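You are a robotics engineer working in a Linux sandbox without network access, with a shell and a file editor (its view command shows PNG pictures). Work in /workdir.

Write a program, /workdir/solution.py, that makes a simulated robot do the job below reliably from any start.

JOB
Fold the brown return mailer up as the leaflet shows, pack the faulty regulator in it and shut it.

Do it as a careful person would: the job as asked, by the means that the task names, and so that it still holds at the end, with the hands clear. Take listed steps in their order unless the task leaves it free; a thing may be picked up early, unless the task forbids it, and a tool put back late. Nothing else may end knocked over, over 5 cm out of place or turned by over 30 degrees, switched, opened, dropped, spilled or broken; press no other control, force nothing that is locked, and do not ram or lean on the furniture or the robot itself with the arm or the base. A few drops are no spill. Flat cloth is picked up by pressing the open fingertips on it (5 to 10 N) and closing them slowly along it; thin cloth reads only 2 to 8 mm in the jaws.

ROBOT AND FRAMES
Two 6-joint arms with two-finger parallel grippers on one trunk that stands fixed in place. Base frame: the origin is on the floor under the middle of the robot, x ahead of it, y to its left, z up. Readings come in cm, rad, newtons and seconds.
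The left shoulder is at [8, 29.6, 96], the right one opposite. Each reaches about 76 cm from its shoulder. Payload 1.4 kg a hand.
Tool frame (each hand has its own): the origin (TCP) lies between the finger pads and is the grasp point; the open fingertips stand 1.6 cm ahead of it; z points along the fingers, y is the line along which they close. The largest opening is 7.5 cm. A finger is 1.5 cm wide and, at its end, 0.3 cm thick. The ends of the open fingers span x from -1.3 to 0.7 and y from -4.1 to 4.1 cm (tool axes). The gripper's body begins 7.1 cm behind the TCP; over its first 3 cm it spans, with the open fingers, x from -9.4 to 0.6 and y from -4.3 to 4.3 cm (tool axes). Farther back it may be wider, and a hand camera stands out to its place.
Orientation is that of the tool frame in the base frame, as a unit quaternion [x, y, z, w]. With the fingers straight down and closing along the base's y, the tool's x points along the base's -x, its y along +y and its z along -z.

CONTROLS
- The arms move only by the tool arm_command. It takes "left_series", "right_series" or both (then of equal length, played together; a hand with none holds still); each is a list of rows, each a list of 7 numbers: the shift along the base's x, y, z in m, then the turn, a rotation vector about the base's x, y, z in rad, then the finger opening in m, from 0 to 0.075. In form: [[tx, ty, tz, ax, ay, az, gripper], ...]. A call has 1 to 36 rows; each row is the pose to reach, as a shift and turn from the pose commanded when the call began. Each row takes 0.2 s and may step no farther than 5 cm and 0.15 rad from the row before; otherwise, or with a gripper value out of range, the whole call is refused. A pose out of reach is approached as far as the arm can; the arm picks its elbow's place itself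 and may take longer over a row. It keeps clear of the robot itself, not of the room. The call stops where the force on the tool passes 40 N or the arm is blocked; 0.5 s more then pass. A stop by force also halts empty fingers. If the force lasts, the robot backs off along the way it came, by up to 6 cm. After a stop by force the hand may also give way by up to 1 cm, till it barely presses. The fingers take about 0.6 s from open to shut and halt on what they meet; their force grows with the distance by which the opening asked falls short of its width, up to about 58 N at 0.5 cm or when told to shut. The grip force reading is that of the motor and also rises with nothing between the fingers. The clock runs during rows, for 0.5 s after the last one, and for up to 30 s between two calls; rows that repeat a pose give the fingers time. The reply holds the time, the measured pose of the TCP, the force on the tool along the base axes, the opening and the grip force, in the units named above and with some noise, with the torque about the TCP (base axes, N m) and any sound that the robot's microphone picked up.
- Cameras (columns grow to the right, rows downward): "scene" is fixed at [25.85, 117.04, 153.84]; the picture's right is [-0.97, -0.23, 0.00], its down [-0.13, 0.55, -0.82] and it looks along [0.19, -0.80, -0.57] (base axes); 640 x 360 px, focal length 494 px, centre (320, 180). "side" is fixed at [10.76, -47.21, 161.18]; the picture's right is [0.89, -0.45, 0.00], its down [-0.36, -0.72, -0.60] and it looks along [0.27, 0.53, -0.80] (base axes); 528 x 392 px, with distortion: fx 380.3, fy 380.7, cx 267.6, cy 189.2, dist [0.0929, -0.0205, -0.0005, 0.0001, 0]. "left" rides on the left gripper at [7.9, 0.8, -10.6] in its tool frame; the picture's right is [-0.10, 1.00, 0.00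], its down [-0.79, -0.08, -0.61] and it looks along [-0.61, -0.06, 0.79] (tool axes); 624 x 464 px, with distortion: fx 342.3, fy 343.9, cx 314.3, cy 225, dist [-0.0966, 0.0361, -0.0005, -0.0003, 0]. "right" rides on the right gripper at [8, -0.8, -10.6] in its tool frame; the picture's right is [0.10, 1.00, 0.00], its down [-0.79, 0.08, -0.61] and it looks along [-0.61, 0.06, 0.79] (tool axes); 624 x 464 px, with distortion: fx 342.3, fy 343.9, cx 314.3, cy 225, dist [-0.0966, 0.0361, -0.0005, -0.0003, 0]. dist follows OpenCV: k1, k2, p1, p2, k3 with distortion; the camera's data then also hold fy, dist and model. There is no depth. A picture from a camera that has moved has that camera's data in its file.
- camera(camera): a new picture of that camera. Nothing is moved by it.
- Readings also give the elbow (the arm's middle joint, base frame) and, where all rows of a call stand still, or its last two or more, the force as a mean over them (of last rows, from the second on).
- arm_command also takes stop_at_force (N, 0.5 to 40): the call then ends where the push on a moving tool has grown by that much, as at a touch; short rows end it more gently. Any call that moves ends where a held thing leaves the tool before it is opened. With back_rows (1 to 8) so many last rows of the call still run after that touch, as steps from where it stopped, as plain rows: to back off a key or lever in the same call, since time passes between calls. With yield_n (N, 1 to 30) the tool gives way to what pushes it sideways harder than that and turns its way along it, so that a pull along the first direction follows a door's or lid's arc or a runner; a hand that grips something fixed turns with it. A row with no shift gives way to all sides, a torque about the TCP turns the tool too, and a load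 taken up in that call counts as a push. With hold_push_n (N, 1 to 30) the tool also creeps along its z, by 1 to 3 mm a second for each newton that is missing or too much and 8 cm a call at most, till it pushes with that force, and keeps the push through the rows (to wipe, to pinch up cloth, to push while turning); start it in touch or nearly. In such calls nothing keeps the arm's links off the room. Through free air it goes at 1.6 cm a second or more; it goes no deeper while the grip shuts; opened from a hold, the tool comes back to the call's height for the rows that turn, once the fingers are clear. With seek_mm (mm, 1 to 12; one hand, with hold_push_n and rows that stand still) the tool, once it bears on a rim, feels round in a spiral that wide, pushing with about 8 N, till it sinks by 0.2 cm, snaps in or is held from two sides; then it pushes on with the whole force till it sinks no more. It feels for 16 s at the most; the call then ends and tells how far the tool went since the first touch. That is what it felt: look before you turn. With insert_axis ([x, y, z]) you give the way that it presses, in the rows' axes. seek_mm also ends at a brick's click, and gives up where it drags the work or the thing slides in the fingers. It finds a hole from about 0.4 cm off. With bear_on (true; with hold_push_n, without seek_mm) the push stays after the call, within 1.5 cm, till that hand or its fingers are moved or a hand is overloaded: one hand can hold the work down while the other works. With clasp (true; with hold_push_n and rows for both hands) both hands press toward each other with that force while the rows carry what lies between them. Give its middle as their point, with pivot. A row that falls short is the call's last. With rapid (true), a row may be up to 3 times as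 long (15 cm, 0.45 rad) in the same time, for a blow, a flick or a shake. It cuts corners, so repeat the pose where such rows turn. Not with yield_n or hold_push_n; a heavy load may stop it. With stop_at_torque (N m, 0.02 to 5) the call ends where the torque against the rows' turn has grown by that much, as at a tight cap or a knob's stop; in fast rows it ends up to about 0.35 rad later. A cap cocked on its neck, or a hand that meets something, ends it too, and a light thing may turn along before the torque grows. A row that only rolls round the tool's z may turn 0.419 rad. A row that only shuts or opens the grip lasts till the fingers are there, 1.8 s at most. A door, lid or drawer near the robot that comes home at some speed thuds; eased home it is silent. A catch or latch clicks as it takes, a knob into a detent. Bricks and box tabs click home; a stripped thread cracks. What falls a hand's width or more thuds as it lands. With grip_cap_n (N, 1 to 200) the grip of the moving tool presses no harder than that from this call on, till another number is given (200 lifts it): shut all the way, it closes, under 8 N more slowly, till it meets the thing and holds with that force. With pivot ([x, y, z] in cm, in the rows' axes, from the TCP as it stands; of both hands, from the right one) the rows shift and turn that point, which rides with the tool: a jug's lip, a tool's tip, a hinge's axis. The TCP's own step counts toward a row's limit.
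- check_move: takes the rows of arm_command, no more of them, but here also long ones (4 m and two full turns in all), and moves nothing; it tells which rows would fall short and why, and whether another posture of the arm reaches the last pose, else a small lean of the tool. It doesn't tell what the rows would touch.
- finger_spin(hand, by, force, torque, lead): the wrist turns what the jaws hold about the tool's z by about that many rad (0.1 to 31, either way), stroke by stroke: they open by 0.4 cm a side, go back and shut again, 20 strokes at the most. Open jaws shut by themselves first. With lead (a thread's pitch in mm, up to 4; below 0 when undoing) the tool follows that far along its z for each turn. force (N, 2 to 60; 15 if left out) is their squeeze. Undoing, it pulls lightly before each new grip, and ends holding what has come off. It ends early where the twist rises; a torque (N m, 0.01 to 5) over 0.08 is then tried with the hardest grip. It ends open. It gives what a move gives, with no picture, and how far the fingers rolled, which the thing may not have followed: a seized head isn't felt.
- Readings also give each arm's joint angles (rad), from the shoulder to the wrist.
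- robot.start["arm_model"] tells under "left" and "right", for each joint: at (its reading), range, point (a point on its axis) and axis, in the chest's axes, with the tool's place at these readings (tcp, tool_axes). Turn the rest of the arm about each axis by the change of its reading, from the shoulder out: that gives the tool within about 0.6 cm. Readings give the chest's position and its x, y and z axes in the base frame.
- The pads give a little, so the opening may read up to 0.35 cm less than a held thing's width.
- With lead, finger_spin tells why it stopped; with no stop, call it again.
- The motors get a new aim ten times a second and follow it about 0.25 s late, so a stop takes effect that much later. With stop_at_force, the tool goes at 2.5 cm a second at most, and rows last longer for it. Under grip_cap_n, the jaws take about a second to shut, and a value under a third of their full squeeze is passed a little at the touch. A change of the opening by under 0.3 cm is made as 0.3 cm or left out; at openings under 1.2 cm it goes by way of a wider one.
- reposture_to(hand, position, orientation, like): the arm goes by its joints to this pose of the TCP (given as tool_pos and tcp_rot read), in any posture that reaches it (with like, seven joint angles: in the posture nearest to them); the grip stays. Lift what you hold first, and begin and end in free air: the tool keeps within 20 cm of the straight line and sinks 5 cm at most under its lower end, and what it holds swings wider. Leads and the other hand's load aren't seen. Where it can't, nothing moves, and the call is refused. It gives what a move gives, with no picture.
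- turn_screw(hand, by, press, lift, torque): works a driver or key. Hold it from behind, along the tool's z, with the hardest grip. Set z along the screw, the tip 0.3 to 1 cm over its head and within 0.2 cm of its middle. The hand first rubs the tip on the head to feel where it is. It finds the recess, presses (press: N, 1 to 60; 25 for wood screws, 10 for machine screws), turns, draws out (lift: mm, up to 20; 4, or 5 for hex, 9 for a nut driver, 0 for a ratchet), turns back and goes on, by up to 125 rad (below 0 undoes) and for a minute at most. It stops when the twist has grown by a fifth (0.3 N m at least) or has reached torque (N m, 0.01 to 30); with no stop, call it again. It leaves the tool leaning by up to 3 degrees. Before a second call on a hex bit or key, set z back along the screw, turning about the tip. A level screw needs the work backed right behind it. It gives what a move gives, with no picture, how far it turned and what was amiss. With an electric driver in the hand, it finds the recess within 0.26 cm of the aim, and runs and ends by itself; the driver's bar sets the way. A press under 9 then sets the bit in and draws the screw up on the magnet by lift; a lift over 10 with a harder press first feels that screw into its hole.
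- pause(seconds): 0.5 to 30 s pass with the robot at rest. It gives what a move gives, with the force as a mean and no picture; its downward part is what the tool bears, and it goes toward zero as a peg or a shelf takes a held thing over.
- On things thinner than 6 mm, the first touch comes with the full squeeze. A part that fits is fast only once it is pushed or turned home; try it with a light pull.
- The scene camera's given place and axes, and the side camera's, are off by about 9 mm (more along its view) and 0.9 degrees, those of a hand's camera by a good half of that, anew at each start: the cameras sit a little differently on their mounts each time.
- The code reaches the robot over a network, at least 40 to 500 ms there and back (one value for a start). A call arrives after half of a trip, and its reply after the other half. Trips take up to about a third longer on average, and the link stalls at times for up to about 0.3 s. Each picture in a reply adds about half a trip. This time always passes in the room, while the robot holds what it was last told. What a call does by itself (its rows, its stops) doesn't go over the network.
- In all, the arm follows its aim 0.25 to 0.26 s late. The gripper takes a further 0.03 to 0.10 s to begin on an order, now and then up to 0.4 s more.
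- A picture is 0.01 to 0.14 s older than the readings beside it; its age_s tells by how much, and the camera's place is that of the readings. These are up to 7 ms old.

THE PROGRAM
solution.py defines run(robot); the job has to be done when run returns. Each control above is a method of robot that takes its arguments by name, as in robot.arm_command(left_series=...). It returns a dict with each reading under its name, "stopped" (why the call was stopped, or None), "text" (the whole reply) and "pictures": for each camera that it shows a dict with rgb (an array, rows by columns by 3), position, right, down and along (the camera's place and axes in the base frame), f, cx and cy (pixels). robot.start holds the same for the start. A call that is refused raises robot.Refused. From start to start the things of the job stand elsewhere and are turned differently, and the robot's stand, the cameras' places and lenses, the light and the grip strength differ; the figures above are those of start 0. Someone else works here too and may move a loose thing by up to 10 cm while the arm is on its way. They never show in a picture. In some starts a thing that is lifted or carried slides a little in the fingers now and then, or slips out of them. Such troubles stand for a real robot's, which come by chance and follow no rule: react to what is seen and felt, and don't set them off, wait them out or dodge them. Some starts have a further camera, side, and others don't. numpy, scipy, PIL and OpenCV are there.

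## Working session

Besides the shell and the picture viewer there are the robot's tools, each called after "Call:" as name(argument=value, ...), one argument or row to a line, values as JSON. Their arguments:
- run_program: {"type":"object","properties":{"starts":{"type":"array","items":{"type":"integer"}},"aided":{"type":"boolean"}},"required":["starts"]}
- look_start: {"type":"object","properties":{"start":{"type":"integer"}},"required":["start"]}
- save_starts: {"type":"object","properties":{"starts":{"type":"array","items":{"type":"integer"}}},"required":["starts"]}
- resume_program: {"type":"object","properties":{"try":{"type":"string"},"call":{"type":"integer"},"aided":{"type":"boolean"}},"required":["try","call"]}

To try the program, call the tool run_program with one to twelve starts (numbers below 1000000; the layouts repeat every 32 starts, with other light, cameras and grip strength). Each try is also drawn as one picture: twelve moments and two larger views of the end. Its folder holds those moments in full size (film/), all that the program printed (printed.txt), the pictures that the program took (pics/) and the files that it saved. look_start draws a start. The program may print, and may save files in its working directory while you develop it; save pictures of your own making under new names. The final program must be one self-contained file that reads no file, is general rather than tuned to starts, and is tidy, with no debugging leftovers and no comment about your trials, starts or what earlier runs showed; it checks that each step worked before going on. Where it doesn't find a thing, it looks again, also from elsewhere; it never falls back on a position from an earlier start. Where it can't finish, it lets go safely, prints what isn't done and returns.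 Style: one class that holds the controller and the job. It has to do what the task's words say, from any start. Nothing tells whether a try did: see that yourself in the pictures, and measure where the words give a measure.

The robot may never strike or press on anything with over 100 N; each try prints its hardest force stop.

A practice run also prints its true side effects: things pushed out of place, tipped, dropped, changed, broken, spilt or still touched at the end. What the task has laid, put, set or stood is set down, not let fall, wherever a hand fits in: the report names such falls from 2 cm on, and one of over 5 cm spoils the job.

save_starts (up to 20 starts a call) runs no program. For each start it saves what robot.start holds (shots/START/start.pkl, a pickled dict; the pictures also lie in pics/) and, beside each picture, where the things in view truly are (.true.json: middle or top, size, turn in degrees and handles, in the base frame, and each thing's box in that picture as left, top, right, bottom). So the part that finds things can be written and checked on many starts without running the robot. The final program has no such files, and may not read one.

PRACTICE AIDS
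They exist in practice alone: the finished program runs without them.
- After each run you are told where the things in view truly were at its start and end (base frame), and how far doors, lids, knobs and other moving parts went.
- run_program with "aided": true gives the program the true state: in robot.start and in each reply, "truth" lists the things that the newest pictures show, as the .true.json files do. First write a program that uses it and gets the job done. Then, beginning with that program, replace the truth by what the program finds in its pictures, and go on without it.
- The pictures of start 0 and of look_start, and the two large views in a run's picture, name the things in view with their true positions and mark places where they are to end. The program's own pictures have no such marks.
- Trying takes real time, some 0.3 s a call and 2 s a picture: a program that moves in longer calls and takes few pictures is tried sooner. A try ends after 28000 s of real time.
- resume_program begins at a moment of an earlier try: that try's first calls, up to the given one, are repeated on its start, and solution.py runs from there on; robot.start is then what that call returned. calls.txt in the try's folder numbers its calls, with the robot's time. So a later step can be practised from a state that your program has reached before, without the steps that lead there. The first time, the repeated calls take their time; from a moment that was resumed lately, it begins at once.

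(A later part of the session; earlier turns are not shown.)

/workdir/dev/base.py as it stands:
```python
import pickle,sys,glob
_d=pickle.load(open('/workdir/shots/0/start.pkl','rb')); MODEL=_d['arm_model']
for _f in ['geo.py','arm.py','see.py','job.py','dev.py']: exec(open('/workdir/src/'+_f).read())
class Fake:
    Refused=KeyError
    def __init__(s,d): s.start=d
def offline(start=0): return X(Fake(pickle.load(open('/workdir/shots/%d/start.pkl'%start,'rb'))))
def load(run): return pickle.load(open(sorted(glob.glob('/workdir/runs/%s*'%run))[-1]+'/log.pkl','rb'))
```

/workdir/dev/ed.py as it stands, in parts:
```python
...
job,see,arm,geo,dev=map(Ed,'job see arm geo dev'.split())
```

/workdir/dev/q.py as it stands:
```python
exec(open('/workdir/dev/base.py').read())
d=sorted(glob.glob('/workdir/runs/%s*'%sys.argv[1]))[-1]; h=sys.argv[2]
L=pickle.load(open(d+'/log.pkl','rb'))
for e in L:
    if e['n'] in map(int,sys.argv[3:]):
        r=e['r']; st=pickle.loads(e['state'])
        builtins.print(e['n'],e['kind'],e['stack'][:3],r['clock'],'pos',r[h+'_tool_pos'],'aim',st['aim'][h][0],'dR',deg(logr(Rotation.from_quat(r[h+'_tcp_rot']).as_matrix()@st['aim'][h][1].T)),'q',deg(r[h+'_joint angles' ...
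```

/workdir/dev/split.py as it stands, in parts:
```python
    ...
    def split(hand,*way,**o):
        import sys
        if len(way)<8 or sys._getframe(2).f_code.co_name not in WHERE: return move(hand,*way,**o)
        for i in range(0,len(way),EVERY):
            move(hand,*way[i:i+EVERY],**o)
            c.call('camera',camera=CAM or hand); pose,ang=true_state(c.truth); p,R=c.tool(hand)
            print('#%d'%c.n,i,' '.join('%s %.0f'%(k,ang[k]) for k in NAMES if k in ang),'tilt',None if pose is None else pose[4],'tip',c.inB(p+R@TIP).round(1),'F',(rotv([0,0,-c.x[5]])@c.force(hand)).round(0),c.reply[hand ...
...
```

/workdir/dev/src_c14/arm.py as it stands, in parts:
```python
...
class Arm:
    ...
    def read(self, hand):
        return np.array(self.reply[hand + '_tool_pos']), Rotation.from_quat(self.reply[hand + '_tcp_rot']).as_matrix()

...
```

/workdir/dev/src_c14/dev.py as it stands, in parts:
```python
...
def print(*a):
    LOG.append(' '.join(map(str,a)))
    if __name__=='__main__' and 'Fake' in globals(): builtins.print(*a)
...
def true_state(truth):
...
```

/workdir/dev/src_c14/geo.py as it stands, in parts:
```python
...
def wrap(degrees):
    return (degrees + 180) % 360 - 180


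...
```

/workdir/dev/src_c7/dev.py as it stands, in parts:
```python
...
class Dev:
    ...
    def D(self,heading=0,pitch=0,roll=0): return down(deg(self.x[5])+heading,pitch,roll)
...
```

Call:
resume_program(
  try="109_start122",
  call=148,
  aided=true,
)

```text
start 122: the program ran to its end; ended at 416 s after 29 calls; force stops 0; side effects: rp mailer front is still touched; picture: runs/112_start122/film.png
truly, at the start (base frame, cm): brown return mailer middle [46.7, 18.0, 74.1], turned -68.0 degrees; faulty regulator middle [52.5, -20.9, 76.0], turned 174.0 degrees; brown return mailer inside top [47.1, 18.1, 74.3], turned -68.0 degrees; brown return mailer left front ear middle [34.9, 25.6, 74.1], turned to -0.0 degrees (shut 90.0, open 0.0); brown return mailer front wall middle [39.0, 14.9, 74.1], turned to 0.0 degrees (shut 90.0, open 0.0); brown return mailer left outer wall middle [42.3, 29.1, 74.1], turned to -0.0 degrees (shut 90.0, open 0.0); brown return mailer left wall top middle [41.2, 31.9, 74.1], turned to 0.0 degrees (shut 90.0, open 0.0); brown return mailer left inner wall middle [40.1, 34.6, 74.1], turned to 0.0 degrees (shut 90.0, open 0.0); brown return mailer left back ear middle [50.1, 31.6, 74.1], turned to 0.0 degrees (shut 90.0, open 0.0); brown return mailer right front ear middle [43.3, 4.3, 74.1], turned to -0.0 degrees (shut 90.0, open 0.0); brown return mailer back wall middle [54.4, 21.0, 74.1], turned to -0.0 degrees (shut 90.0, open 0.0); brown return mailer right outer wall middle [51.1, 6.8, 74.1], turned to -0.0 degrees (shut 90.0, open 0.0); brown return mailer right wall top middle [52.2, 4.0, 74.1], turned to 0.0 degrees (shut 90.0, open 0.0); brown return mailer left lid wing middle [58.4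, 33.5, 74.1], turned to 0.0 degrees (shut 90.0, open 0.0); brown return mailer right back ear middle [58.5, 10.3, 74.1], turned to 0.0 degrees (shut 90.0, open 0.0); brown return mailer lid middle [62.0, 24.0, 74.1], turned to -0.0 degrees (shut 90.0, open 0.0)
truly, at the end (base frame, cm): brown return mailer middle [42.3, 14.6, 74.1], turned 2.0 degrees; faulty regulator middle [52.5, -20.9, 76.0], turned 174.0 degrees; brown return mailer inside top [42.3, 15.0, 74.3], turned 2.0 degrees; brown return mailer front wall middle [42.5, 9.0, 76.8], turned to 91.9 degrees (shut 90.0, open 0.0); brown return mailer left front ear middle [31.0, 8.6, 76.7], turned to 0.2 degrees (shut 90.0, open 0.0); brown return mailer left outer wall middle [30.3, 14.2, 74.2], turned to 0.4 degrees (shut 90.0, open 0.0); brown return mailer back wall middle [42.1, 20.6, 76.8], turned to 82.2 degrees (shut 90.0, open 0.0); brown return mailer left wall top middle [27.3, 14.0, 74.2], turned to 0.2 degrees (shut 90.0, open 0.0); brown return mailer left back ear middle [30.7, 20.9, 76.5], turned to -16.9 degrees (shut 90.0, open 0.0); brown return mailer lid middle [42.0, 21.5, 84.9], turned to 1.7 degrees (shut 90.0, open 0.0); brown return mailer right front ear middle [53.9, 9.4, 76.7], turned to 0.1 degrees (shut 90.0, open 0.0); brown return mailer left lid wing middle [31.9, 21.2, 85.0], turned to 0.4 degrees (shut 90.0, open 0.0); brown return mailer left inner wall middle [24.4, 13.9, 74.2], turned to -0.0 degrees (shut 90.0, open 0.0); brown return mailer right outer wall middle [54.3, 15.0, 74.2], turned to 0.4 degrees (shut 90.0, open 0.0); brown return mailer tuck flap middle [42.0, 21.8, 92.6], turned to 14.7 degrees (shut 90.0, open 0.0); brown return mailer right back ear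 middle [53.4, 21.7, 76.6], turned to -16.9 degrees (shut 90.0, open 0.0)
truly, parts that move: brown return mailer left front ear turns from 90 (shut) to 0 (open) degrees: -0 at the start, -0 to 0.2 on the way, 0.2 at the end; brown return mailer front wall turns from 90 (shut) to 0 (open) degrees: 0 at the start, 0 to 91.9 on the way, 91.9 at the end; brown return mailer left outer wall turns from 90 (shut) to 0 (open) degrees: -0 at the start, -0 to 0.8 on the way, 0.4 at the end; brown return mailer left wall top turns from 90 (shut) to 0 (open) degrees: 0 at the start, 0 to 0.2 on the way, 0.2 at the end; brown return mailer left inner wall turns from 90 (shut) to 0 (open) degrees: 0 at the start, 0 to 0 on the way, -0 at the end; brown return mailer left back ear turns from 90 (shut) to 0 (open) degrees: 0 at the start, -21.7 to 0 on the way, -16.9 at the end; brown return mailer right front ear turns from 90 (shut) to 0 (open) degrees: -0 at the start, -0 to 0.2 on the way, 0.1 at the end; brown return mailer back wall turns from 90 (shut) to 0 (open) degrees: -0 at the start, -0 to 99.8 on the way, 82.2 at the end
7 177 #176 turned [42.3  14.6  74.1   2.29  0.  ] {'front': 91.9, 'back': 82.2, 'lid': 1.7, 'tuck': 14.7} w 0.44 F [-4.3 -4.8 11.1] [2.2 1.3 0.5] tcp [-3.91
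```

```bash
cd /workdir; cat runs/112_start122/log.txt | cut -c1-250
```

```text
== 7 folding the crease "front" 148
#151 l (43.4 15.3 5) err(0.8 1.7 1.8)  | backearL!(-22)=-30 524/9 97%232 s1 
   pinch 0.2
   plan right front tilt 4 margin 0.77 gap -0.3 19 27
#155 r (43.2 15.3 4) err(0.6 1.8 1.6)  | backearL!(-22)=-30 606/7 92%206 s4 
   plan right front tilt 4 margin 0.75 gap -0.4 19 27
#157 tipped [42.3 15.3 75.9  3.  12. ] {'front': 0.1, 'back': 76.0, 'lid': -2.9, 'tuck': 11.2} w 6.51 F [-1.1 -1.6  2.5] [-0.1 -0.5  1.7] tcp [ -4.35 -11.66   4.74]
#160 under [42.3 15.3 75.9  3.  12. ] {'front': 0.1, 'back': 76.0, 'lid': -2.9, 'tuck': 11.2} w 6.51 F [-2.5 -2.4  2.8] [-0.4  0.2  0.8] tcp [-4.09 -6.05  4.72]
#163 back [42.2 14.7 75.2  2.  10. ] {'front': 0.1, 'back': 99.8, 'lid': 2.1, 'tuck': 12.4} w 6.53 F [-1.  -1.   1.5] [ 0.5 -0.9  4.6] tcp [-4.09 -6.1   4.63]
#166 released [42.2 14.7 75.2  2.  11. ] {'front': 0.1, 'back': 87.1, 'lid': 2.5, 'tuck': 14.7} w 6.51 F [-1.2 -0.6  1.9] [-2.4  2.  -2.2] tcp [-4.09 -6.09  4.62]
#169 pinched [42.3 15.  74.9  2.   8. ] {'front': 22.1, 'back': 82.0, 'lid': 1.9, 'tuck': 14.7} w 0.53 F [0.2 1.  4.4] [-1.2  1.6 -1.6] tcp [-3.81 -7.82  3.74]
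   pinch 0.53
#173 turning [42.1  14.4  74.1   1.72  0.  ] {'front': 49.2, 'back': 82.2, 'lid': 1.7} w 0.53 F [-0.2 -1.1  1.5] [2.7 1.2 2. ] tcp [-4.22 -7.35  3.45]
#176 turned [42.3  14.6  74.1   2.29  0.  ] {'front': 91.9, 'back': 82.2, 'lid': 1.7, 'tuck': 14.7} w 0.44 F [-4.3 -4.8 11.1] [2.2 1.3 0.5] tcp [-3.91 -4.51  4.48]
```

```bash
cd /workdir; cat > dev/e1.py <<'E'
exec(open('/workdir/dev/ed.py').read())
job("np.linspace(45, 98, 9)","np.linspace(45, 101, 9)")
E
python3 dev/e1.py; bash dev/l.sh 109_start119 14 14 | cut -c1-200; python3 dev/q.py 109_start119 right $(seq 306 318) | cut -c1-220; sed -n '/def regulator_in_mailer/,/def flap_grip/p' src/job.py
```

```text
== 14 packing the regulator 289
#293 r (41.4 11.6 -82) err(-0.6 0.2 0.1) topL 93 innerL 87 | front=91 962/6 95%182 s5 
#297 r (41.7 11.6 -82) err(-0.3 0.2 0.0)  |  788/4 87%342 s7 f0.63
#303 reg [ 57.58  -7.84 136.24] [1.26 2.06] ([58.2, -8.5, 76.0], -45.0, 0)
   label [57.97 -8.33  2.39] [57.58 -7.84  2.38]
   plan right None tilt 4 margin 0.38 gap -0.3 7 9
   grip 5.1
  #311 ['the right forearm leant on something, up to 8 N']
  #312 ['the right forearm leant on something, up to 7 N']
#318 reg [42.74 12.16 76.67] [1.3  2.09] ([43.1, 12.2, 75.9], 76.0, 0)
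306 pic ['picture', 'pack', 'achieve'] 804.2 pos [54.43, -4.97, 84.37] aim [54.48 -5.01 84.41] dR [0.16 0.22 0.46] q [ 32.  58.   0.  51.  55. 119.  64.] F [1.9, 2.0, 0.0] M [-0.01, 0.05, 0.03] 0.035
307 move ['go', 'move', 'pack'] 806.6 pos [57.73, -7.11, 77.61] aim [57.79 -7.05 77.52] dR [ 0.03 -0.05 -0.17] q [ 30.  65.   0.  54.  41. 122.  61.] F [-8.5, -4.8, 0.4] M [0.02, 0.01, -0.01] False
308 move ['go', 'move', 'pack'] 808.3 pos [57.84, -7.08, 77.64] aim [57.79 -7.05 77.52] dR [ 0.16 -0.25 -0.02] q [ 30.  65.   0.  54.  41. 122.  61.] F [5.9, 4.3, 2.8] M [-0.01, 0.16, -0.03] False
309 move ['go', 'move', 'pack'] 816.2 pos [41.37, 3.36, 83.25] aim [41.58  3.66 83.41] dR [-0.68  0.7   0.07] q [ 39.  40.   0.  87.  30.  67. -42.] F [-5.2, -4.3, -1.6] M [0.02, -0.01, 0.01] False
310 move ['go', 'move', 'pack'] 818.2 pos [41.42, 10.91, 78.95] aim [41.53 11.17 78.99] dR [-0.96  0.6  -0.17] q [ 45.  54.   0.  72.  28.  70. -35.] F [-3.5, -3.1, 1.9] M [-0.05, 0.07, -0.02] False
311 move ['go', 'move', 'pack'] 820.1 pos [42.15, 11.6, 77.64] aim [41.19 10.65 76.4 ] dR [ 2.41 -2.34 -0.09] q [ 45.  56.   0.  73.  22.  70. -35.] F [-1.2, -1.9, 7.0] M [0.26, -0.24, -0.01] False
312 move ['go', 'move', 'pack'] 822.7 pos [40.57, 10.96, 83.28] aim [40.52 11.   83.48] dR [-0.11 -0.13  0.22] q [ 46.  48.   0.  73.  32.  70. -35.] F [3.8, 3.1, -2.0] M [0.04, -0.07, 0.05] False
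313 move ['go', 'move', 'travel'] 825.6 pos [35.21, 4.24, 97.31] aim [35.15  4.09 97.48] dR [0.24 0.24 0.53] q [50. 36.  0. 58. 69. 92.  4.] F [5.6, 6.1, 0.8] M [0.03, 0.0, 0.06] False
314 move ['wait', 'picture', 'look_from_afar'] 826.9 pos [35.2, 4.22, 97.36] aim [35.15  4.09 97.48] dR [0.24 0.24 0.53] q [50. 36.  0. 58. 69. 92.  4.] F [3.7, 5.0, 2.2] M [-0.01, -0.02, 0.05] False
315 pic ['picture', 'look_from_afar', 'find_regulator'] 826.9 pos [35.2, 4.22, 97.36] aim [35.15  4.09 97.48] dR [0.24 0.24 0.53] q [50. 36.  0. 58. 69. 92.  4.] F [3.7, 5.0, 2.2] M [-0.01, -0.02, 0.05] 0.048
316 move ['go', 'move', 'travel'] 829.0 pos [37.81, 9.49, 91.15] aim [37.91  9.47 91.11] dR [ 0.12  0.51 -0.32] q [ 56.  50.   0.  49.  63. 104. -11.] F [-5.5, -9.7, -1.6] M [0.05, 0.02, -0.06] False
317 move ['wait', 'picture', 'look_from_afar'] 830.2 pos [37.82, 9.51, 91.17] aim [37.91  9.47 91.11] dR [ 0.28  0.48 -0.29] q [ 56.  50.   0.  49.  63. 104. -11.] F [-3.8, -6.8, -2.0] M [0.01, 0.02, 0.01] False
318 pic ['picture', 'look_from_afar', 'find_regulator'] 830.2 pos [37.82, 9.51, 91.17] aim [37.91  9.47 91.11] dR [ 0.28  0.48 -0.29] q [ 56.  50.   0.  49.  63. 104. -11.] F [-3.8, -6.8, -2.0] M [0.01, 0.02, 0.01] 0.053
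    def regulator_in_mailer(self):
        x, y, turn = change_of(self.x[STAND], self.regulator)
        return np.r_[vec(x, y) @ rotv(self.x[5] * UP)[:2, :2], wrap(2 * deg(turn)) / 2]

    def packed(self):
        return (np.abs(self.regulator_in_mailer() - (0, 0.4, 0)) < (1.8, 1.9, 35)).all()

    def regulator_grips(self, hand):
        """Poses for taking the regulator across its round body and for setting it down, chosen for their reach and room."""
        def grips(turned, skew, twist, pitch):
            return (Pose(vec(*self.regulator[:2], TABLE + 1.3), down(deg(self.regulator[2]) + turned + skew, pitch), 7.5),
                    Pose(vec(0, -0.3, 1.17), down(180 + skew - twist, pitch)))

        def rating(choice):
            take, put = grips(*choice)
            poses = [take, backed_off(take, 8), *self.placed([put, shifted(put, 0, -1, 6.5)])]
            q, margin = self.inverse(hand, np.array([p.place - p.turn @ TIP for p in poses]), np.array([p.turn for p in poses]))
            gaps = [self.clearance(hand, *where).min() for where in ((q[2:], 6.5, FINGER_ENDS), (q, 6.5, WHOLE_HAND), (q[:2], 7.5, FINGERS))]
            reach = np.interp(margin.min(), [-1, 0.14, 0.3], [-2.3, 0, 0.02])
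            return reach + np.minimum(gaps, (1, 3, 3)) @ (0.15, 0.06, 0.06) - 0.004 * choice[2]
        return grips(*max(lattice([0, 180], [-25, -12, 0, 12, 25], [0, 10, 20], [20, 30, 40]), key=rating))

    def pack(self, hand='right'):
        self.withdraw()
        self.overview(hand)
        self.find_regulator()
        if self.packed():
            return
        unmoved = False
        for _ in range(3):
            (take, put), aimed = self.regulator_grips(hand), self.regulator[:2]
            self.travel(hand, self.plan(hand, [backed_off(take, 8)], None, True)[0])
            found = self.find_label(self.picture(hand))
            print('   label', found, self.regulator)  # DEV
            if unmoved or found is not None and np.linalg.norm(found[:2] - aimed) < 1.2:
                break
            self.find_regulator()
            unmoved = np.linalg.norm(self.regulator[:2] - aimed) < 1
        else:
            raise Hitch('the regulator keeps moving')
        del self.obstacles['regulator']
        over = shifted(put, 0, -1, 6.5)
        outside = [over._replace(place=vec(17, -1.3, height)) for height in (4.3, 7.7)] + [over]
        inside = (np.abs(self.regulator_in_mailer()[:2]) < (9, 5.6)).all()
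        poses = [backed_off(take, 3), take, shifted(take, 0, 0, 1 if inside else 3)._replace(opening=0)]
        poses += self.placed(([] if inside else outside) + [shifted(put, 0, 0, 2), put._replace(push=-4 * UP), over])
        near, at, *way, laid, clear = self.plan(hand, poses, None, True)
        self.move(hand, near, at, at, step=1.5)
        self.move(hand, *[(None, None, 0)] * 4)
        print('   grip', self.reply[hand + '_width'])  # DEV
        if not 4.5 < self.reply[hand + '_width'] < 5.6:
            raise Hitch('the fingers did not take the regulator by its body')
        self.move(hand, *way, carrying=True, step=2.5, turn=0.1)
        self.peek(hand)  # DEV
        self.move(hand, laid, laid, step=0.6, carrying=True)
        p, R = self.read(hand)
        self.move(hand, *[(p, R, 6.6)] * 4, (p + 2 * UP, R, 6.6), (*clear[:2], 6.6), step=1.5)
        self.regulator = self.x[STAND]
        self.find_regulator()
        del self.obstacles['regulator']

    # ---- the lid

    def flap_grip(self, side, name, point, pitch, a, out=0.0, opening=0.0):
```

```bash
cd /workdir; sed -n '1,/def rows/p' src/arm.py; sed -n '/def travel/,$p' src/arm.py
```

```text
STIFFNESS = np.array([250, 350, 250, 20, 22, 18.])
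JOINTS = [0, 1, 3, 4, 5, 6]
ELBOW_STRAIGHT, SHOULDER_AHEAD, WRIST_LINK = 0.24, 2.0, 7.39
KNUCKLE = np.array([-4.4, 0, -16.64])
TIP = np.array([0.3, 0, 1.6])
MOUNTING_PLATE = np.array([[-12, -46, 77], [17, 46, 87]])
TILTS = np.array([(0, 0, 0)] + [rotz(way) @ (rad(tilt), 0, 0) for tilt in (4, 8, 12, 17, 22, 28) for way in range(0, 360, 30)])
PINCH_TILTS = rad([(x, y, z) for y in range(-28, 29, 4) for x, z in ((0, 0), (6, 0), (-6, 0), (0, 6), (0, -6))])
# Where a point of the tool is to be, the force that it is to give there, and whether the pads must keep their plane.
Pose = namedtuple('Pose', 'place turn opening point push square', defaults=(0.0, TIP, np.zeros(3), False))
# Balls that cover a finger (at no opening) and the rest of the hand: x, y, z in the tool frame and radius.
FINGER_BALLS = np.array([(-0.3, 0.15, 0.9, 0.7), (-0.8, 0.3, -0.7, 1.1), (-0.5, 0.6, -2.6, 1.2), (-2.9, 0.6, -2.6, 1.2),
                         (-0.7, 0.9, -5, 1.5), (-3.1, 0.9, -5, 1.5), (-5.5, 0.9, -5.2, 1.5), (-7.6, 0.9, -6, 1.2)])
HAND_BALLS = np.array([(x, y, -9, 2.3) for x in (-7.4, -4.4, -1.4) for y in (-2.3, 2.3)]
                      + [(x, y, -7.9, 1) for x in (-8.6, -5.8, -3, -0.2) for y in (-3.7, 3.7)]
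                      + [(-4.4, 0, -13, 3.3), (-4.4, 0, -17, 3.6), (1.5, 0, -12.5, 1), (4.5, 0, -12, 1), (8.3, 0, -11.3, 2.1)])
FINGER_ENDS, FINGERS, WHOLE_HAND = 8, 2 * len(FINGER_BALLS), 2 * len(FINGER_BALLS) + len(HAND_BALLS)


class Hitch(Exception):
    """A step did not go as planned."""


class Arm:
    def start_arms(self, robot):
        self.robot, self.reply = robot, robot.start
        self.troubles = Hitch, robot.Refused, ValueError, np.linalg.LinAlgError, cv2.error
        chest = np.array(self.reply['chest position'])
        self.arm = {}
        self.reply['arm_model'] = self.reply.get('arm_model') or MODEL  # DEV
        for hand, model in self.reply['arm_model'].items():
            self.arm[hand] = dict(at=np.array(model['at'])[JOINTS], range=np.array(model['range'])[JOINTS],
                                  point=np.array(model['point'])[JOINTS] + chest, axis=unit(np.array(model['axis'])[JOINTS]),
                                  tcp=np.array(model['tcp']) + chest,
                                  turn=Rotation.from_matrix(np.array(model['tool_axes']).T).as_matrix())
        self.aim = {hand: self.read(hand) for hand in HANDS}
        self.opening = {hand: self.reply[hand + '_width'] for hand in HANDS}
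        self.obstacles, self.adrift, self.random = {'mounting plate': MOUNTING_PLATE}, set(HANDS), np.random.default_rng(0)
        self.holder, self.clicks, self.attempt = None, 0, 0

    # ---- kinematics

    def read(self, hand):
        return np.array(self.reply[hand + '_tool_pos']), Rotation.from_quat(self.reply[hand + '_tcp_rot']).as_matrix()

    def joints(self, hand):
        return np.array(self.reply[hand + '_joint angles'])[JOINTS]

    def force(self, hand):
        return np.array(self.reply[hand + '_contact_force'])

    def forward(self, hand, q):
        """Place and turn of the tool, with the axis and a point of each joint."""
        arm, R, t, axes, points = self.arm[hand], np.eye(3), np.zeros(3), [], []
        for axis, point, angle in zip(arm['axis'], arm['point'], q - arm['at']):
            axes.append(R @ axis)
            points.append(R @ point + t)
            turn = rotv(axis * angle)
            t, R = t + R @ (point - turn @ point), R @ turn
        return R @ arm['tcp'] + t, R @ arm['turn'], np.array(axes), np.array(points)

    def inverse(self, hand, p, R):
        """Joint readings for true poses, and how far they stay from their ends (negative: out of reach)."""
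        arm = self.arm[hand]
        base, shoulder, elbow, wrist, knuckle, _ = arm['point']
        upper, fore = np.linalg.norm(elbow - shoulder), np.linalg.norm(wrist - elbow)
        out = p + R @ KNUCKLE - (*base[:2], shoulder[2])
        ahead, mirror = unit(out * (1, 1, 0)), np.sign(arm['axis'][0, 2])
        pitch = np.arctan2((R[..., 2] * ahead).sum(-1), R[..., 2, 2]) % (2 * np.pi)
        sway = np.arccos(np.clip(mirror * (R[..., 2] * np.cross(UP, ahead)).sum(-1), -1, 1))
        across = np.cos(pitch)[..., None] * ahead - np.sin(pitch)[..., None] * UP
        r = (out * ahead).sum(-1) - SHOULDER_AHEAD - WRIST_LINK * np.sin(pitch)
        h = out[..., 2] - WRIST_LINK * np.cos(pitch)
        bend = (r * r + h * h - upper ** 2 - fore ** 2) / (2 * upper * fore)
        crook = np.arccos(np.clip(bend, -1, 1))
        lift = np.arctan2(r, h) - np.arctan2(fore * np.sin(crook), upper + fore * np.cos(crook))
        q = np.stack([mirror * np.arctan2(ahead[..., 1], ahead[..., 0]), lift, crook + ELBOW_STRAIGHT, pitch - lift - crook - ELBOW_STRAIGHT,
                      sway, -mirror * np.arctan2((R[..., 1] * across).sum(-1), (R[..., 0] * across).sum(-1))], -1) - self.x[OFFSET[hand]]
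        low, high = arm['range'].T
        return q, np.minimum(np.minimum(q - low, high - q).min(-1), 2 * (0.99 - bend))

    def misreading(self, hand, x):
        return x[OFFSET[hand]] + x[PLAY[hand]]

    def tool(self, hand, x=None):
        """Where the tool truly is, by the estimate."""
        q, (p, R) = self.joints(hand), self.read(hand)
        before, after = self.forward(hand, q), self.forward(hand, q + self.misreading(hand, self.x if x is None else x))
        return p + after[0] - before[0], after[1] @ before[1].T @ R

    def aim_for(self, hand, p, R, point, push):
        """The pose to command so that this point of the tool is truly at p and pushes with that force."""
        q = self.inverse(hand, p - R @ point, R)[0]
        at, turn, axes, points = self.forward(hand, q + self.x[OFFSET[hand]])
        after = self.forward(hand, q - 0.7 * self.x[PLAY[hand]] + np.cross(axes, p - points) @ push / 100 / STIFFNESS)
        return p - R @ point + after[0] - at, after[1] @ turn.T @ R

    def plan(self, hand, poses, moving=None, pinch=False):
        """Commands for poses in the base frame, each tilted as little as keeps the arm within reach and clear.

        The crease named as moving, and all that it carries, is meant to be touched.
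        A pinch keeps one tilt in the plane of the pads throughout, and leaves that plane only for want of reach.
        """
        place, turn, opening, point, push, square = (np.array(column) for column in zip(*poses))
        tilts = PINCH_TILTS if pinch else TILTS @ rotv(self.x[5] * UP).T
        R = Rotation.from_rotvec(tilts).as_matrix()
        R = turn[:, None] @ R if pinch else R @ turn[:, None]
        q, margin = self.inverse(hand, place[:, None] - (R @ point[:, None, :, None])[..., 0], R)
        gap = self.clearance(hand, q.reshape(-1, 6), opening.max(), FINGER_ENDS, moving).reshape(margin.shape)
        askew = deg(np.linalg.norm(R[..., 1] - turn[:, None, :, 1], axis=-1)) * (square | pinch)[:, None]
        cost = deg(np.linalg.norm(tilts, axis=1)) ** 2 / 30 + 1.5 * askew ** 2 + 8 * np.maximum(1 - gap, 0) ** 2
        cost += 400 * np.maximum(0.12 - margin, 0) + 5000 * np.maximum(0.035 - margin, 0)
        change = deg(tilts[:, None] - tilts) ** 2 @ (0.25, 1000 if pinch else 0.25, 0.25)
        for i in range(len(poses) - 1, 0, -1):
            cost[i - 1] += (cost[i] + change).min(1)
        chosen = [cost[0].argmin()]
        for row in cost[1:]:
            chosen.append((row + change[chosen[-1]]).argmin())
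        picked = np.arange(len(poses)), chosen
        self.planned = deg(np.linalg.norm(tilts[chosen], axis=1)).max(), margin[picked].min(), gap[picked].min()  # DEV
        if self.planned[0] > 13 or self.planned[2] < 0: print('   plan', hand, moving, 'tilt %.0f margin %.2f gap %.1f' % self.planned, gap[picked].argmin(), len(poses))  # DEV
        if margin[picked].min() < 0.02:
            raise Hitch('out of reach')
        return [(*self.aim_for(hand, place[i], R[i, k], point[i], push[i]), opening[i]) for i, k in enumerate(chosen)]

    # ---- free paths

    def balls(self, hand, postures, opening):
        """Centres (for each posture) and radii of the balls that cover an arm; the fingers come first."""
        arm, R, t, links = self.arm[hand], np.eye(3)[None], np.zeros((1, 3)), []
        for axis, point, angles in zip(arm['axis'], arm['point'], (postures - arm['at']).T):
            turn = Rotation.from_rotvec(np.outer(angles, axis)).as_matrix()
            t, R = t + (R @ (point - turn @ point)[..., None])[..., 0], R @ turn
            links.append((R, t))
        finger = FINGER_BALLS + (0, opening / 2, 0, 0)
        tool = np.vstack([np.stack([finger, finger * (1, -1, 1, 1)], 1).reshape(-1, 4), HAND_BALLS])
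        _, _, elbow, wrist, knuckle, _ = arm['point']
        crook = 6 * unit(np.cross(wrist - elbow, arm['axis'][2]))
        parts = ((5, arm['tcp'] + tool[:, :3] @ arm['turn'].T, tool[:, 3]),
                 (3, np.array([knuckle + 2.5 * arm['axis'][4], (knuckle + wrist) / 2]), [4.4, 4]),
                 (2, np.linspace(wrist, elbow + crook, 6), np.linspace(4.3, 6, 6)))
        centres = [points @ links[link][0].transpose(0, 2, 1) + links[link][1][:, None] for link, points, _ in parts]
        return np.concatenate(centres, 1), np.concatenate([radii for _, _, radii in parts])

    def clearance(self, hand, postures, opening, skip=0, moving=None):
        """For each posture, the arm's distance from the mailer, the furniture and the other arm."""
        centres, radii = self.balls(hand, postures + self.x[OFFSET[hand]], opening)
        centres, radii, other = centres[:, skip:], radii[skip:], other_hand(hand)
        others, other_radii = self.balls(other, self.joints(other)[None] + self.x[OFFSET[other]], self.opening[other])
        gaps = [centres[..., 2] - TABLE, distance_to_panels(panel_frames(self.x), centres, moving),
                (np.linalg.norm(centres[:, :, None] - others, axis=-1) - other_radii).min(-1) - 1.8]
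        for low, high in self.obstacles.values():
            gaps.append(np.linalg.norm(centres - np.clip(centres, low, high), axis=-1))
        return (np.min(gaps, 0) - radii).min(1)

    def route(self, hand, goal, opening, margin=3.0):
        """Postures that lead to the goal through free air: the shortest way over random stations."""
        start, (low, high) = self.joints(hand), self.arm[hand]['range'].T
        random, scale = self.random, np.array([45, 45, 30, 15, 15, 8.])
        stations = start + random.uniform(-0.1, 1.1, (160, 1)).clip(0, 1) * (goal - start)
        stations += random.uniform(0.15, 1, (160, 1)) * random.normal((0, -0.4, 0.1, -0.2, 0, 0), (.3, .3, .3, .35, .3, .2), (160, 6))
        stations = np.clip(stations, low + (0.1, 0.1, 0.5, 0.1, 0.1, 0.1), high - 0.1)
        stations = np.vstack([start, goal, stations[self.clearance(hand, stations, opening) > margin][:60]])
        length = np.linalg.norm((stations[:, None] - stations) * scale, axis=-1) + 3
        tight, cost, checked = self.clearance(hand, stations[:2], opening), length.copy(), set()
        while True:
            came_from = dijkstra(cost, indices=1, return_predecessors=True)[1]
            path = [0]
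            while path[-1] != 1:
                path.append(came_from[path[-1]])
            fresh = {(min(a, b), max(a, b)) for a, b in zip(path, path[1:])} - checked
            if not fresh or len(checked) > 400:
                return stations[path]
            for a, b in fresh:
                postures = np.linspace(stations[a], stations[b], int(length[a, b] / 1.5) + 2)
                from_ends = np.linalg.norm((postures[:, None] - stations[:2]) * scale, axis=-1)
                wanted = np.minimum(margin, (tight - 0.3 + 0.15 * from_ends).min(1))
                cost[a, b] = cost[b, a] = length[a, b] + 30 * np.maximum(wanted - self.clearance(hand, postures, opening), 0).sum()
            checked |= fresh

    # ---- motion

    def call(self, control, **arguments):
        self.reply = {**self.reply, **getattr(self.robot, control)(**arguments)}
        self.clicks += sum(line.count('click') for line in self.reply['text'].splitlines() if line.startswith('heard'))
        self.note(control, arguments)  # DEV

    def wait(self, seconds):
        self.call('pause', seconds=seconds)

    def rows(self, hand, way, step, turn):
    def travel(self, hand, target, **options):
        """Go to the target round whatever is in the way. After a stop, the commanded pose is named anew there."""
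        p, R, opening = target
        opening = self.opening[hand] if opening is None else opening
        stations, way = self.route(hand, self.inverse(hand, p, R)[0] + self.x[OFFSET[hand]], max(opening, self.opening[hand])), []
        for a, b in zip(stations, stations[1:]):
            fine = [self.forward(hand, q)[:2] for q in np.linspace(a, b, 12)]
            need = max(max(np.linalg.norm(u[0] - v[0]) / 4, np.linalg.norm(logr(u[1] @ v[1].T)) / 0.125) for u, v in zip(fine, fine[1:]))
            way += [(*self.forward(hand, q)[:2], None) for q in np.linspace(a, b, int(11 * need) + 2)[1:]]
        way = [(p1, R1, None if i < 2 else opening) for i, (p1, R1, _) in enumerate(way[:-1])] + [(p, R, opening)]
        self.move(hand, *way, step=4.5, turn=0.14, **options)
        if hand in self.adrift:
            self.call('reposture_to', hand=hand, position=p.tolist(), orientation=Rotation.from_matrix(R).as_quat().tolist(),
                      like=self.reply[hand + '_joint angles'])
            self.adrift.remove(hand)
            self.restate()  # DEV
```

```bash
cd /workdir; cat > dev/st.py <<'E'
"""per stage: true result angle and box displacement, over runs"""
exec(open('/workdir/dev/base.py').read())
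import os,json
KEY={4:'tuck',5:'back',6:'back',7:'front',8:'frontearR',9:'backearR',10:'frontearL',11:'backearL',12:'topR',13:'topL',14:'back',15:'tuck',16:'wingR',17:'wingR',18:'wingL',19:'wingL',20:'lid'}
C=pickle.load(open('/workdir/dev/st.pkl','rb')) if os.path.exists('/workdir/dev/st.pkl') else {}
for d in sorted(glob.glob('/workdir/runs/*_start*')):
    nm=d.split('/')[-1]
    if int(nm[:3])<int(sys.argv[1]) or nm in C or not os.path.exists(d+'/log.pkl'): continue
    L=pickle.load(open(d+'/log.pkl','rb')); R=[]
    for e in L:
        if e['kind']=='pic' and e['truth']:
            st=pickle.loads(e['state']); p,a=true_state(e['truth']); R.append((e['n'],st.get('stage',0),p,a,st['x'],st['attempt']))
    C[nm]=R
pickle.dump(C,open('/workdir/dev/st.pkl','wb'))
for s,k in KEY.items():
    V=[];D=[]
    for nm,R in C.items():
        if int(nm[:3])<int(sys.argv[1]) or not R or R[0][1]>1: continue
        S=[r for r in R if r[1]==s and r[5]==0]
        a=[r[3][k] for r in S if k in r[3]]; P=[r[2] for r in S if r[2] is not None]
        if a: V.append((a[-1],nm))
        if len(P)>1:
            dd=P[-1]-P[-2]; D.append((np.hypot(*dd[:2])+abs(wrap(dd[3]))*.15,nm))
    if not V: continue
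    V.sort(); D.sort(); v=np.array([x[0] for x in V]); d=np.array([x[0] for x in D] or [0])
    builtins.print(s,k,len(v),'pct',np.percentile(v,[0,10,50,90,100]).round(),'low',[(round(a),n[:3]+n[9:].rjust(4)) for a,n in V[:3]],'| moved',np.percentile(d,[50,90,100]).round(1),[n[:3]+n[9:].rjust(4) for a,n in D[-2:]])
E
python3 dev/st.py 100
```

```text
4 tuck 43 pct [ 6. 14. 22. 24. 25.] low [(6, '103  95'), (7, '108 111'), (9, '104  96')] | moved [0.4 0.6 0.8] ['100  78', '103  93']
5 back 43 pct [50. 56. 57. 59. 59.] low [(50, '104 100'), (56, '104  96'), (56, '102  90')] | moved [0.2 0.3 1.5] ['104  99', '104 100']
6 back 43 pct [89. 90. 91. 92. 94.] low [(89, '102  90'), (89, '109 122'), (90, '104  96')] | moved [0.1 0.4 0.5] ['108 112', '104  97']
7 front 43 pct [ 1. 47. 54. 56. 57.] low [(1, '109 122'), (42, '102  88'), (43, '103  94')] | moved [1.2 3.2 4.4] ['103  94', '109 122']
8 frontearR 43 pct [89. 90. 92. 95. 96.] low [(89, '106 106'), (90, '108 112'), (90, '102  85')] | moved [0.  0.1 0.1] ['106 103', '106 106']
9 backearR 43 pct [ 86.  88.  89.  92. 100.] low [(86, '109 130'), (87, '108 112'), (87, '100  78')] | moved [0.  0.1 0.5] ['104  99', '103  93']
10 frontearL 42 pct [ 94.  96.  99. 100. 100.] low [(94, '102  88'), (95, '100  78'), (96, '101  84')] | moved [0.  0.  0.1] ['106 102', '102  88']
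11 backearL 42 pct [85. 86. 88. 89. 93.] low [(85, '104  97'), (85, '106 103'), (85, '103  95')] | moved [0.  0.1 0.1] ['101  82', '100  78']
12 topR 42 pct [80. 80. 80. 81. 82.] low [(80, '102  86'), (80, '101  84'), (80, '109 130')] | moved [0.6 0.9 1.2] ['109 126', '101  83']
13 topL 42 pct [-0. 80. 80. 81. 81.] low [(0, '104  97'), (0, '101  84'), (0, '106 102')] | moved [0.5 1.  1.2] ['109 119', '108 112']
14 back 42 pct [89. 89. 89. 89. 89.] low [(89, '104 100'), (89, '101  81'), (89, '101  83')] | moved [0. 0. 0.] ['109 140', '109 143']
15 tuck 42 pct [11. 15. 20. 23. 25.] low [(11, '104 100'), (12, '108 110'), (14, '102  86')] | moved [0.  0.1 0.2] ['108 112', '102  85']
16 wingR 42 pct [40. 40. 41. 41. 41.] low [(40, '102  87'), (40, '109 130'), (40, '101  82')] | moved [0.1 0.2 0.2] ['104  98', '108 109']
17 wingR 42 pct [40. 40. 41. 41. 41.] low [(40, '102  87'), (40, '109 130'), (40, '101  82')] | moved [0.  0.1 0.1] ['103  91', '109 130']
18 wingL 42 pct [39. 40. 40. 41. 42.] low [(39, '104  99'), (40, '103  92'), (40, '104 101')] | moved [0.1 0.2 0.2] ['109 143', '101  83']
19 wingL 42 pct [39. 40. 40. 41. 94.] low [(39, '104  99'), (40, '102  87'), (40, '103  92')] | moved [0.1 0.2 0.5] ['101  79', '106 104']
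20 lid 42 pct [91. 91. 91. 91. 91.] low [(91, '100  78'), (91, '101  79'), (91, '101  80')] | moved [1.1 1.3 1.5] ['106 107', '102  86']
```

```bash
cd /workdir; sed -n '/def peel_tuck/,/def pin_floor/p;/def square_back_wall/,/def regulator_in_mailer/p' src/job.py; python3 dev/s.py 100 | grep -v "^##" | cut -c1-200 | head -60
```

```text
    def peel_tuck(self, hand='left', upto=48):
        """Pin the lid just inside the crease with one finger and curl the flap up with the other."""
        squeeze, press = 12 + self.attempt, -25 * UP

        def pose(roll, opening, height=0.0, push=0 * UP, span=5.7):
            return Pose(vec(-3, 20.92, CARD + height), down(0, 12, roll), opening, vec(0.5, -span / 2 - 0.1, 1.6), push)
        poses = [pose(-3, 6.6, 3, span=6.6), pose(-3.5, 6.6, 0, -5 * UP, 6.6), pose(-3.5, 6.6, 0, press)]
        poses += [pose(roll, 4.3, 0, press - (0, (squeeze - 9) * (roll >= 0), 0)) for roll in np.r_[-3.5, 0, 2, 4, np.linspace(8, upto, 8)]]
        poses += [pose(upto, 7.5, 0, -5 * UP, 7.5), pose(upto, 7.5, 1, span=7.5), pose(upto / 2, 7.5, 7, span=7.5)]
        self.lay_out(6)
        touch, pin, pinch, *way = self.approach(hand, lambda: poses, 'tuck', grip_cap_n=squeeze)
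        self.move(hand, touch, touch, pin, step=0.6)
        self.move(hand, *[pinch] * 6)
        self.move(hand, *way[:-3], *[way[-4]] * 8)
        self.peek(hand)  # DEV
        self.move(hand, *way[-3:], step=1.5, grip_cap_n=200)
        self.look(hand, tuck=self.angle('tuck') + 18)

    def pin_floor(self, hand, place, turn, force=18):
    def square_back_wall(self, side):
        """Nudge the back wall upright, with one finger behind the lid's wing; any farther, and the side wall would catch on that."""
        hand, s = WORKER[side], SIDE[side]

        def pose(a, behind=0.0):
            place = self.on_panel('wing' + side, (s * 8.8, 16, -CARD / 2 - behind), back=a)
            return Pose(place, down(90 + s * 90, 60), 6.0, finger(-s, 6.0))

        def poses():
            begin, end = pose(self.angle('back'), 2), pose(88, 2)
            return [backed_off(begin, 8), begin, pose(self.angle('back')), pose(91.5), end, backed_off(end, 8)]
        way = self.approach(hand, poses, 'back')
        self.move(hand, *way[:-2], step=1.5)
        self.wait(5)
        self.move(hand, *way[-2:], step=2)
        self.expect(crease('back'), rad(90), rad(2))

    def lock_side(self, side):
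        """A side wall holds once both its tabs have clicked into the floor."""
        if self.clicks < 2:
            self.roll_in(side)
        if self.clicks:
            self.press_ridge(side)
        if self.clicks >= 2 - self.attempt // 2:
            self.fixed += [name + side for name in ('outer', 'top', 'inner', 'frontear', 'backear')]

    def roll_in(self, side):
        """Get under a side, raise it, roll its inner wall over the ears and stroke that down till the tabs click."""
        hand, holder, s = WORKER[side], other_hand(WORKER[side]), SIDE[side]
        outer, top, inner = (name + side for name in ('outer', 'top', 'inner'))

        def pose(a, bend, opening=0.0, force=3.0, behind=0.0, reach=3.0):
            R, t = self.panel(inner, **{outer: a, top: max(bend - 20, 0) / 2, inner: bend - max(bend - 20, 0) / 2})
            place = R @ (s * (15.305 + reach), -1.3, -CARD / 2 - behind) + t
            lean = np.interp(a + bend, [50, 110, 180, 225], [48, 22, 18, 0])
            return Pose(np.maximum(place, (-99, -99, 1.2)), down(90, 24, s * lean), opening, finger(s, opening), force * R[:, 2])

        def behind_outer(a, behind=0.0):
            place = self.on_panel(outer, (s * 12.8, -1.3, -CARD / 2 - behind), **{outer: a})
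            return Pose(np.maximum(place, (-99, -99, 1.2)), down(90, 24, s * 45), 6.0, finger(-s, 6.0))

        def astride(opening, height, force=0.0):
            return Pose(vec(s * (9.45 - opening / 2), -1.3, height), down(90, 24, 0), opening, push=-force * UP, square=True)

        def poses():
            rest, bend = self.angle(outer), max(self.angle(top) + self.angle(inner), 0)
            if bend > 70:
                way = [shifted(behind_outer(rest, 1), 2 * s, 0, 6), behind_outer(rest, 1), *map(behind_outer, np.linspace(rest, 90, 6))]
            else:
                begin = Pose(self.on_panel(inner, (s * 22, -1.3, 0)) * (1, 1, 0) + 1.2 * UP, down(90, 24, s * 48))
                way = [shifted(begin, 0, 0, 4), begin, shifted(begin, -s * 2.7, 0, 0)]
                way = way if rest < 15 else [backed_off(pose(rest, bend, behind=2), 4)]
                way += [pose(a, bend + 7 * min(a / 15, 1), np.interp(a, [50, 90], [0, 3]), 1.5,
                             np.interp(a, [0, 30], [1.5, 0.3]), np.interp(a, [20, 60], [4, 3])) for a in np.linspace(np.clip(rest, 12, 85), 90, 15)]
            way += [pose(90, b, np.interp(b, [20, 60], [3, 4.2]), 4, 0.2, np.interp(b, [90, 135], [3, 3.8]))
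                    for b in np.linspace(np.clip(bend + 10, 35, 120), 135, 11)]
            way += [astride(*step) for step in ((3.7, 2.2), (3.2, 1.5), (2.7, 1.1), (2.3, 1.1), (1.9, 1.2), (1.5, 1.3), (0.8, 1.3))]
            return way + [astride(1.5, 3), astride(0.8, 3)] + [astride(0.8, *step) for step in ((2.2, 12), (1.6, 13), (1.1, 14))]
        self.hold_front(holder, 35)
        if not self.fixed:
            self.square_back_wall(side)
        way = self.approach(hand, poses, outer)
        way, (raised, pinch, *slide) = way[:-5], way[-5:]
        if self.angle(outer) < 15:
            held = *self.aim[holder], None
            self.go({holder: [self.tipped(holder, (-s * 9.3, 0, 0), (0, -s, 0), 9.5 + self.attempt)], hand: [way.pop(0)]}, step=1)
            self.move(hand, way.pop(0), step=1)
            self.tilt_peek()  # DEV
            self.move(holder, held, step=0.5)
        self.move(hand, *way[:-6])
        self.wait(20)
        self.peek(hand)  # DEV
        self.move(hand, *way[-6:], way[-1], way[-1])
        self.peek(hand)  # DEV
        for name in (outer, top, inner):
            self.expect(crease(name), rad(90), rad(3))
        for opening in (0.8, 0.7, 0.9, 0.75):
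            if self.clicks < 2:
                self.move(hand, (*self.read(hand), 1.5), (None, None, 1.5), raised, *[(*pinch[:2], opening)] * 4)
            for command in slide:
                if self.clicks < 2:
                    self.move(hand, (*command[:2], opening), step=0.2)
                    self.peek(hand)  # DEV
        self.release(hand)
        if not self.clicks:
            self.take_stock(outer, top, inner)

    def press_ridge(self, side):
        """Press a side wall home, so that its top is flat for the lid to lie on."""
        hand, touch = WORKER[side], Pose(vec(SIDE[side] * 8.75, 0, 5.6), down(90, 24, 0), push=-3 * UP)
        poses = [backed_off(touch, 5), backed_off(touch, 1), touch, touch, *[touch._replace(push=-(18 + 3 * self.attempt) * UP)] * 3]
        self.move(hand, *self.approach(hand, lambda: poses, 'outer' + side), step=0.6)
        self.wait(10)
        self.peek(hand)  # DEV
        self.lift_off(hand)

    # ---- packing

    def regulator_in_mailer(self):
  [19] not yet folding the crease "wingL" [77]
  [13] #270 ['heard: click, click', 'stopped in row 3 (left hand): the force on the tool passed its limit at 42 N (the readings are from after the ']
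  [13] Trouble while rolling in a side wall: stopped in row 3 (left hand): the force on the tool passed its limit at 42 N (the readings are from after the stop); the commanded p
  [13] at #270 <lambda>>lock_side>roll_in>move>go
  [14] #309 ['the right forearm leant on something, up to 4 N']
  [14] #319 ['the right forearm leant on something, up to 7 N']
  [14] #320 ['the right forearm leant on something, up to 6 N']
  [7] not yet folding the crease "front" [48]
  [9] not yet folding the crease "backearR" [1]
  [9] not yet folding the crease "backearR" [0]
  [9] not yet folding the crease "backearR" [0]
  [9] not yet folding the crease "backearR" [1]
  [9] Not done: folding the crease "backearR", and all that comes after it.
  [4] not yet folding the crease "tuck" [5]
  [4] not yet folding the crease "tuck" [8]
  [13] #305 ['heard: click, click', 'stopped in row 3 (left hand): the force on the tool passed its limit at 41 N (the readings are from after the ']
  [13] Trouble while rolling in a side wall: stopped in row 3 (left hand): the force on the tool passed its limit at 41 N (the readings are from after the stop); the commanded p
  [13] at #305 <lambda>>lock_side>roll_in>move>go
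  [19] not yet folding the crease "wingL" [77]
  [13] not yet rolling in a side wall [-2, 0, 0]
  [13] #256 ['heard: click, click', 'stopped in row 3 (left hand): the force on the tool passed its limit at 43 N (the readings are from after the ']
  [13] Trouble while rolling in a side wall: stopped in row 3 (left hand): the force on the tool passed its limit at 43 N (the readings are from after the stop); the commanded p
  [13] at #256 <lambda>>lock_side>roll_in>move>go
  [12] #240 ['the right forearm leant on something, up to 5 N']
  [14] Trouble while packing the regulator: the fingers did not take the regulator by its body
  [14] at #300 pack
  [2] Trouble while laying the blank out: the blank does not follow
  [2] at #222 lay_out
  [4] not yet folding the crease "tuck" [7]
  [19] not yet folding the crease "wingL" [82]
  [14] #311 ['the right forearm leant on something, up to 8 N']
  [14] #312 ['the right forearm leant on something, up to 7 N']
  [7] not yet folding the crease "front" [31]
  [7] Trouble while folding the crease "front": the fingers did not take the card
  [7] at #188 <lambda>>raise_front_wall>check_pinch
  [7] Trouble while folding the crease "front": the mailer is not as expected
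  [7] at #169 <lambda>>raise_front_wall>look
  [7] Trouble while folding the crease "front": the fingers did not take the card
  [7] at #183 <lambda>>raise_front_wall>hold_tuck>check_pinch
  [7] Trouble while folding the crease "front": the fingers did not take the card
  [7] at #196 <lambda>>raise_front_wall>hold_tuck>check_pinch
```

```bash
cd /workdir; cat > dev/sl.py <<'E'
exec(open('/workdir/dev/base.py').read())
import os
for d in sorted(glob.glob('/workdir/runs/*_start*')):
    nm=d.split('/')[-1]
    if not int(sys.argv[1])<=int(nm[:3])<=int(sys.argv[2]) or not os.path.exists(d+'/log.pkl'): continue
    L=pickle.load(open(d+'/log.pkl','rb')); out={12:'',13:''}
    for e in L:
        if e['kind']=='move' and e['stack'][2]=='roll_in':
            st=pickle.loads(e['state']); s=st['stage']; h='right' if s==12 else 'left'; r=e['r']
            if st['opening'][h]<0.95 or r['stopped']:
                if r[h+'_width']>.45: out[s]+=' %.0f/%.0f%s%s'%(r[h+'_contact_force'][2],r[h+'_grip_force'],'*'*sum(l.count('click') for l in r['text'].splitlines() if l.startswith('heard')),'!' if r['stopped'] else '')
    if out[12]: builtins.print(nm[9:],out[12],' |',out[13])
E
python3 dev/sl.py 103 109
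```

```text
89  4/6 -8/32 8/31 17/32 24/32**  |  7/10 -2/31**
91  4/17 -7/6 7/8**  |  6/11 0/30 25/30**
92  9/12 -1/7 11/8**  |  10/11 -7/6 11/7**
93  5/9 -8/32 11/31 24/32**  |  10/23 -3/8 14/31**
94  4/27 0/10 13/11**  |  5/24 -9/8 7/10 21/15**
95  5/8**  |  3/19 -1/8 12/9**
100  4/12 -7/34**  |  10/20 -8/8 11/8**
101  6/24 0/28 20/27 26/28 28/28**  |  6/28 -3/10 15/11**
96  3/49 -7/10 7/10 12/12**  |  5/28 -8/10 8/11**
97  4/12 -2/6 9/7**  |  4/7 -10/32 10/32 27/33 16/32**!
98  6/10 -1/8 10/9**  |  8/23 -9/8 9/8**
99  7/14 -1/8 8/6**  |  8/46 -2/6 13/7**
102  8/45 -9/8 8/8**  |  -2/0 -2/0 2/0 1/0 11/0 -2/0 1/0 3/0 11/0 -2/0 1/0 2/0 8/0 -3/0 0/0 3/0 12/0 8/40 -8/10 13/12**
103  5/32 -0/10**  |  3/7 -11/33 13/33 28/34 15/34**!
104  10/29 1/10 12/11**  |  9/42 -2/11 16/12**
105  4/43 -9/33 8/33 16/32 25/33 -9/8 5/9 15/31 23/32 -0/5 10/5**  |  8/43 -9/28**
106  5/10 1/7 9/5 14/10**  |  6/46 -8/32 24/32 31/32**
107  4/20 -8/7 8/8**  |  1/17 -9/8 4/9 13/9**
108  5/29 -3/10 8/10 13/11**  |  4/12 -2/32 22/33 35/33**
109  4/8 -0/31 14/31**  |  6/13 -8/6 12/7**
110  2/8 -8/32**  |  -3/7 -9/32 21/32 26/32 35/34**
111  4/18 0/34 12/34 21/34 26/34 -0/32**  |  7/23 -3/8 15/14**
112  5/50 -8/34 13/34 21/34 27/34 -0/37**  |  1/13 -9/7 11/8**
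134  7/9 -1/31**  |  8/11 -10/30**
119  4/27 0/8 11/10**  |  2/18 -9/8 6/9 12/9**
122  9/24 -8/8 8/10 17/15**  |  12/20 -2/34**
126  5/22 -0/8 9/9**  |  6/24 0/12 15/12 19/27 27/29**
130  6/44 -9/10 7/10 15/11**  |  12/9 -8/6 8/6**
140  5/40 -6/11 9/11 15/12**  |  1/20 -3/8 13/8**
143  3/36 -0/11 11/10**  |  15/27 -2/8 16/12**
```

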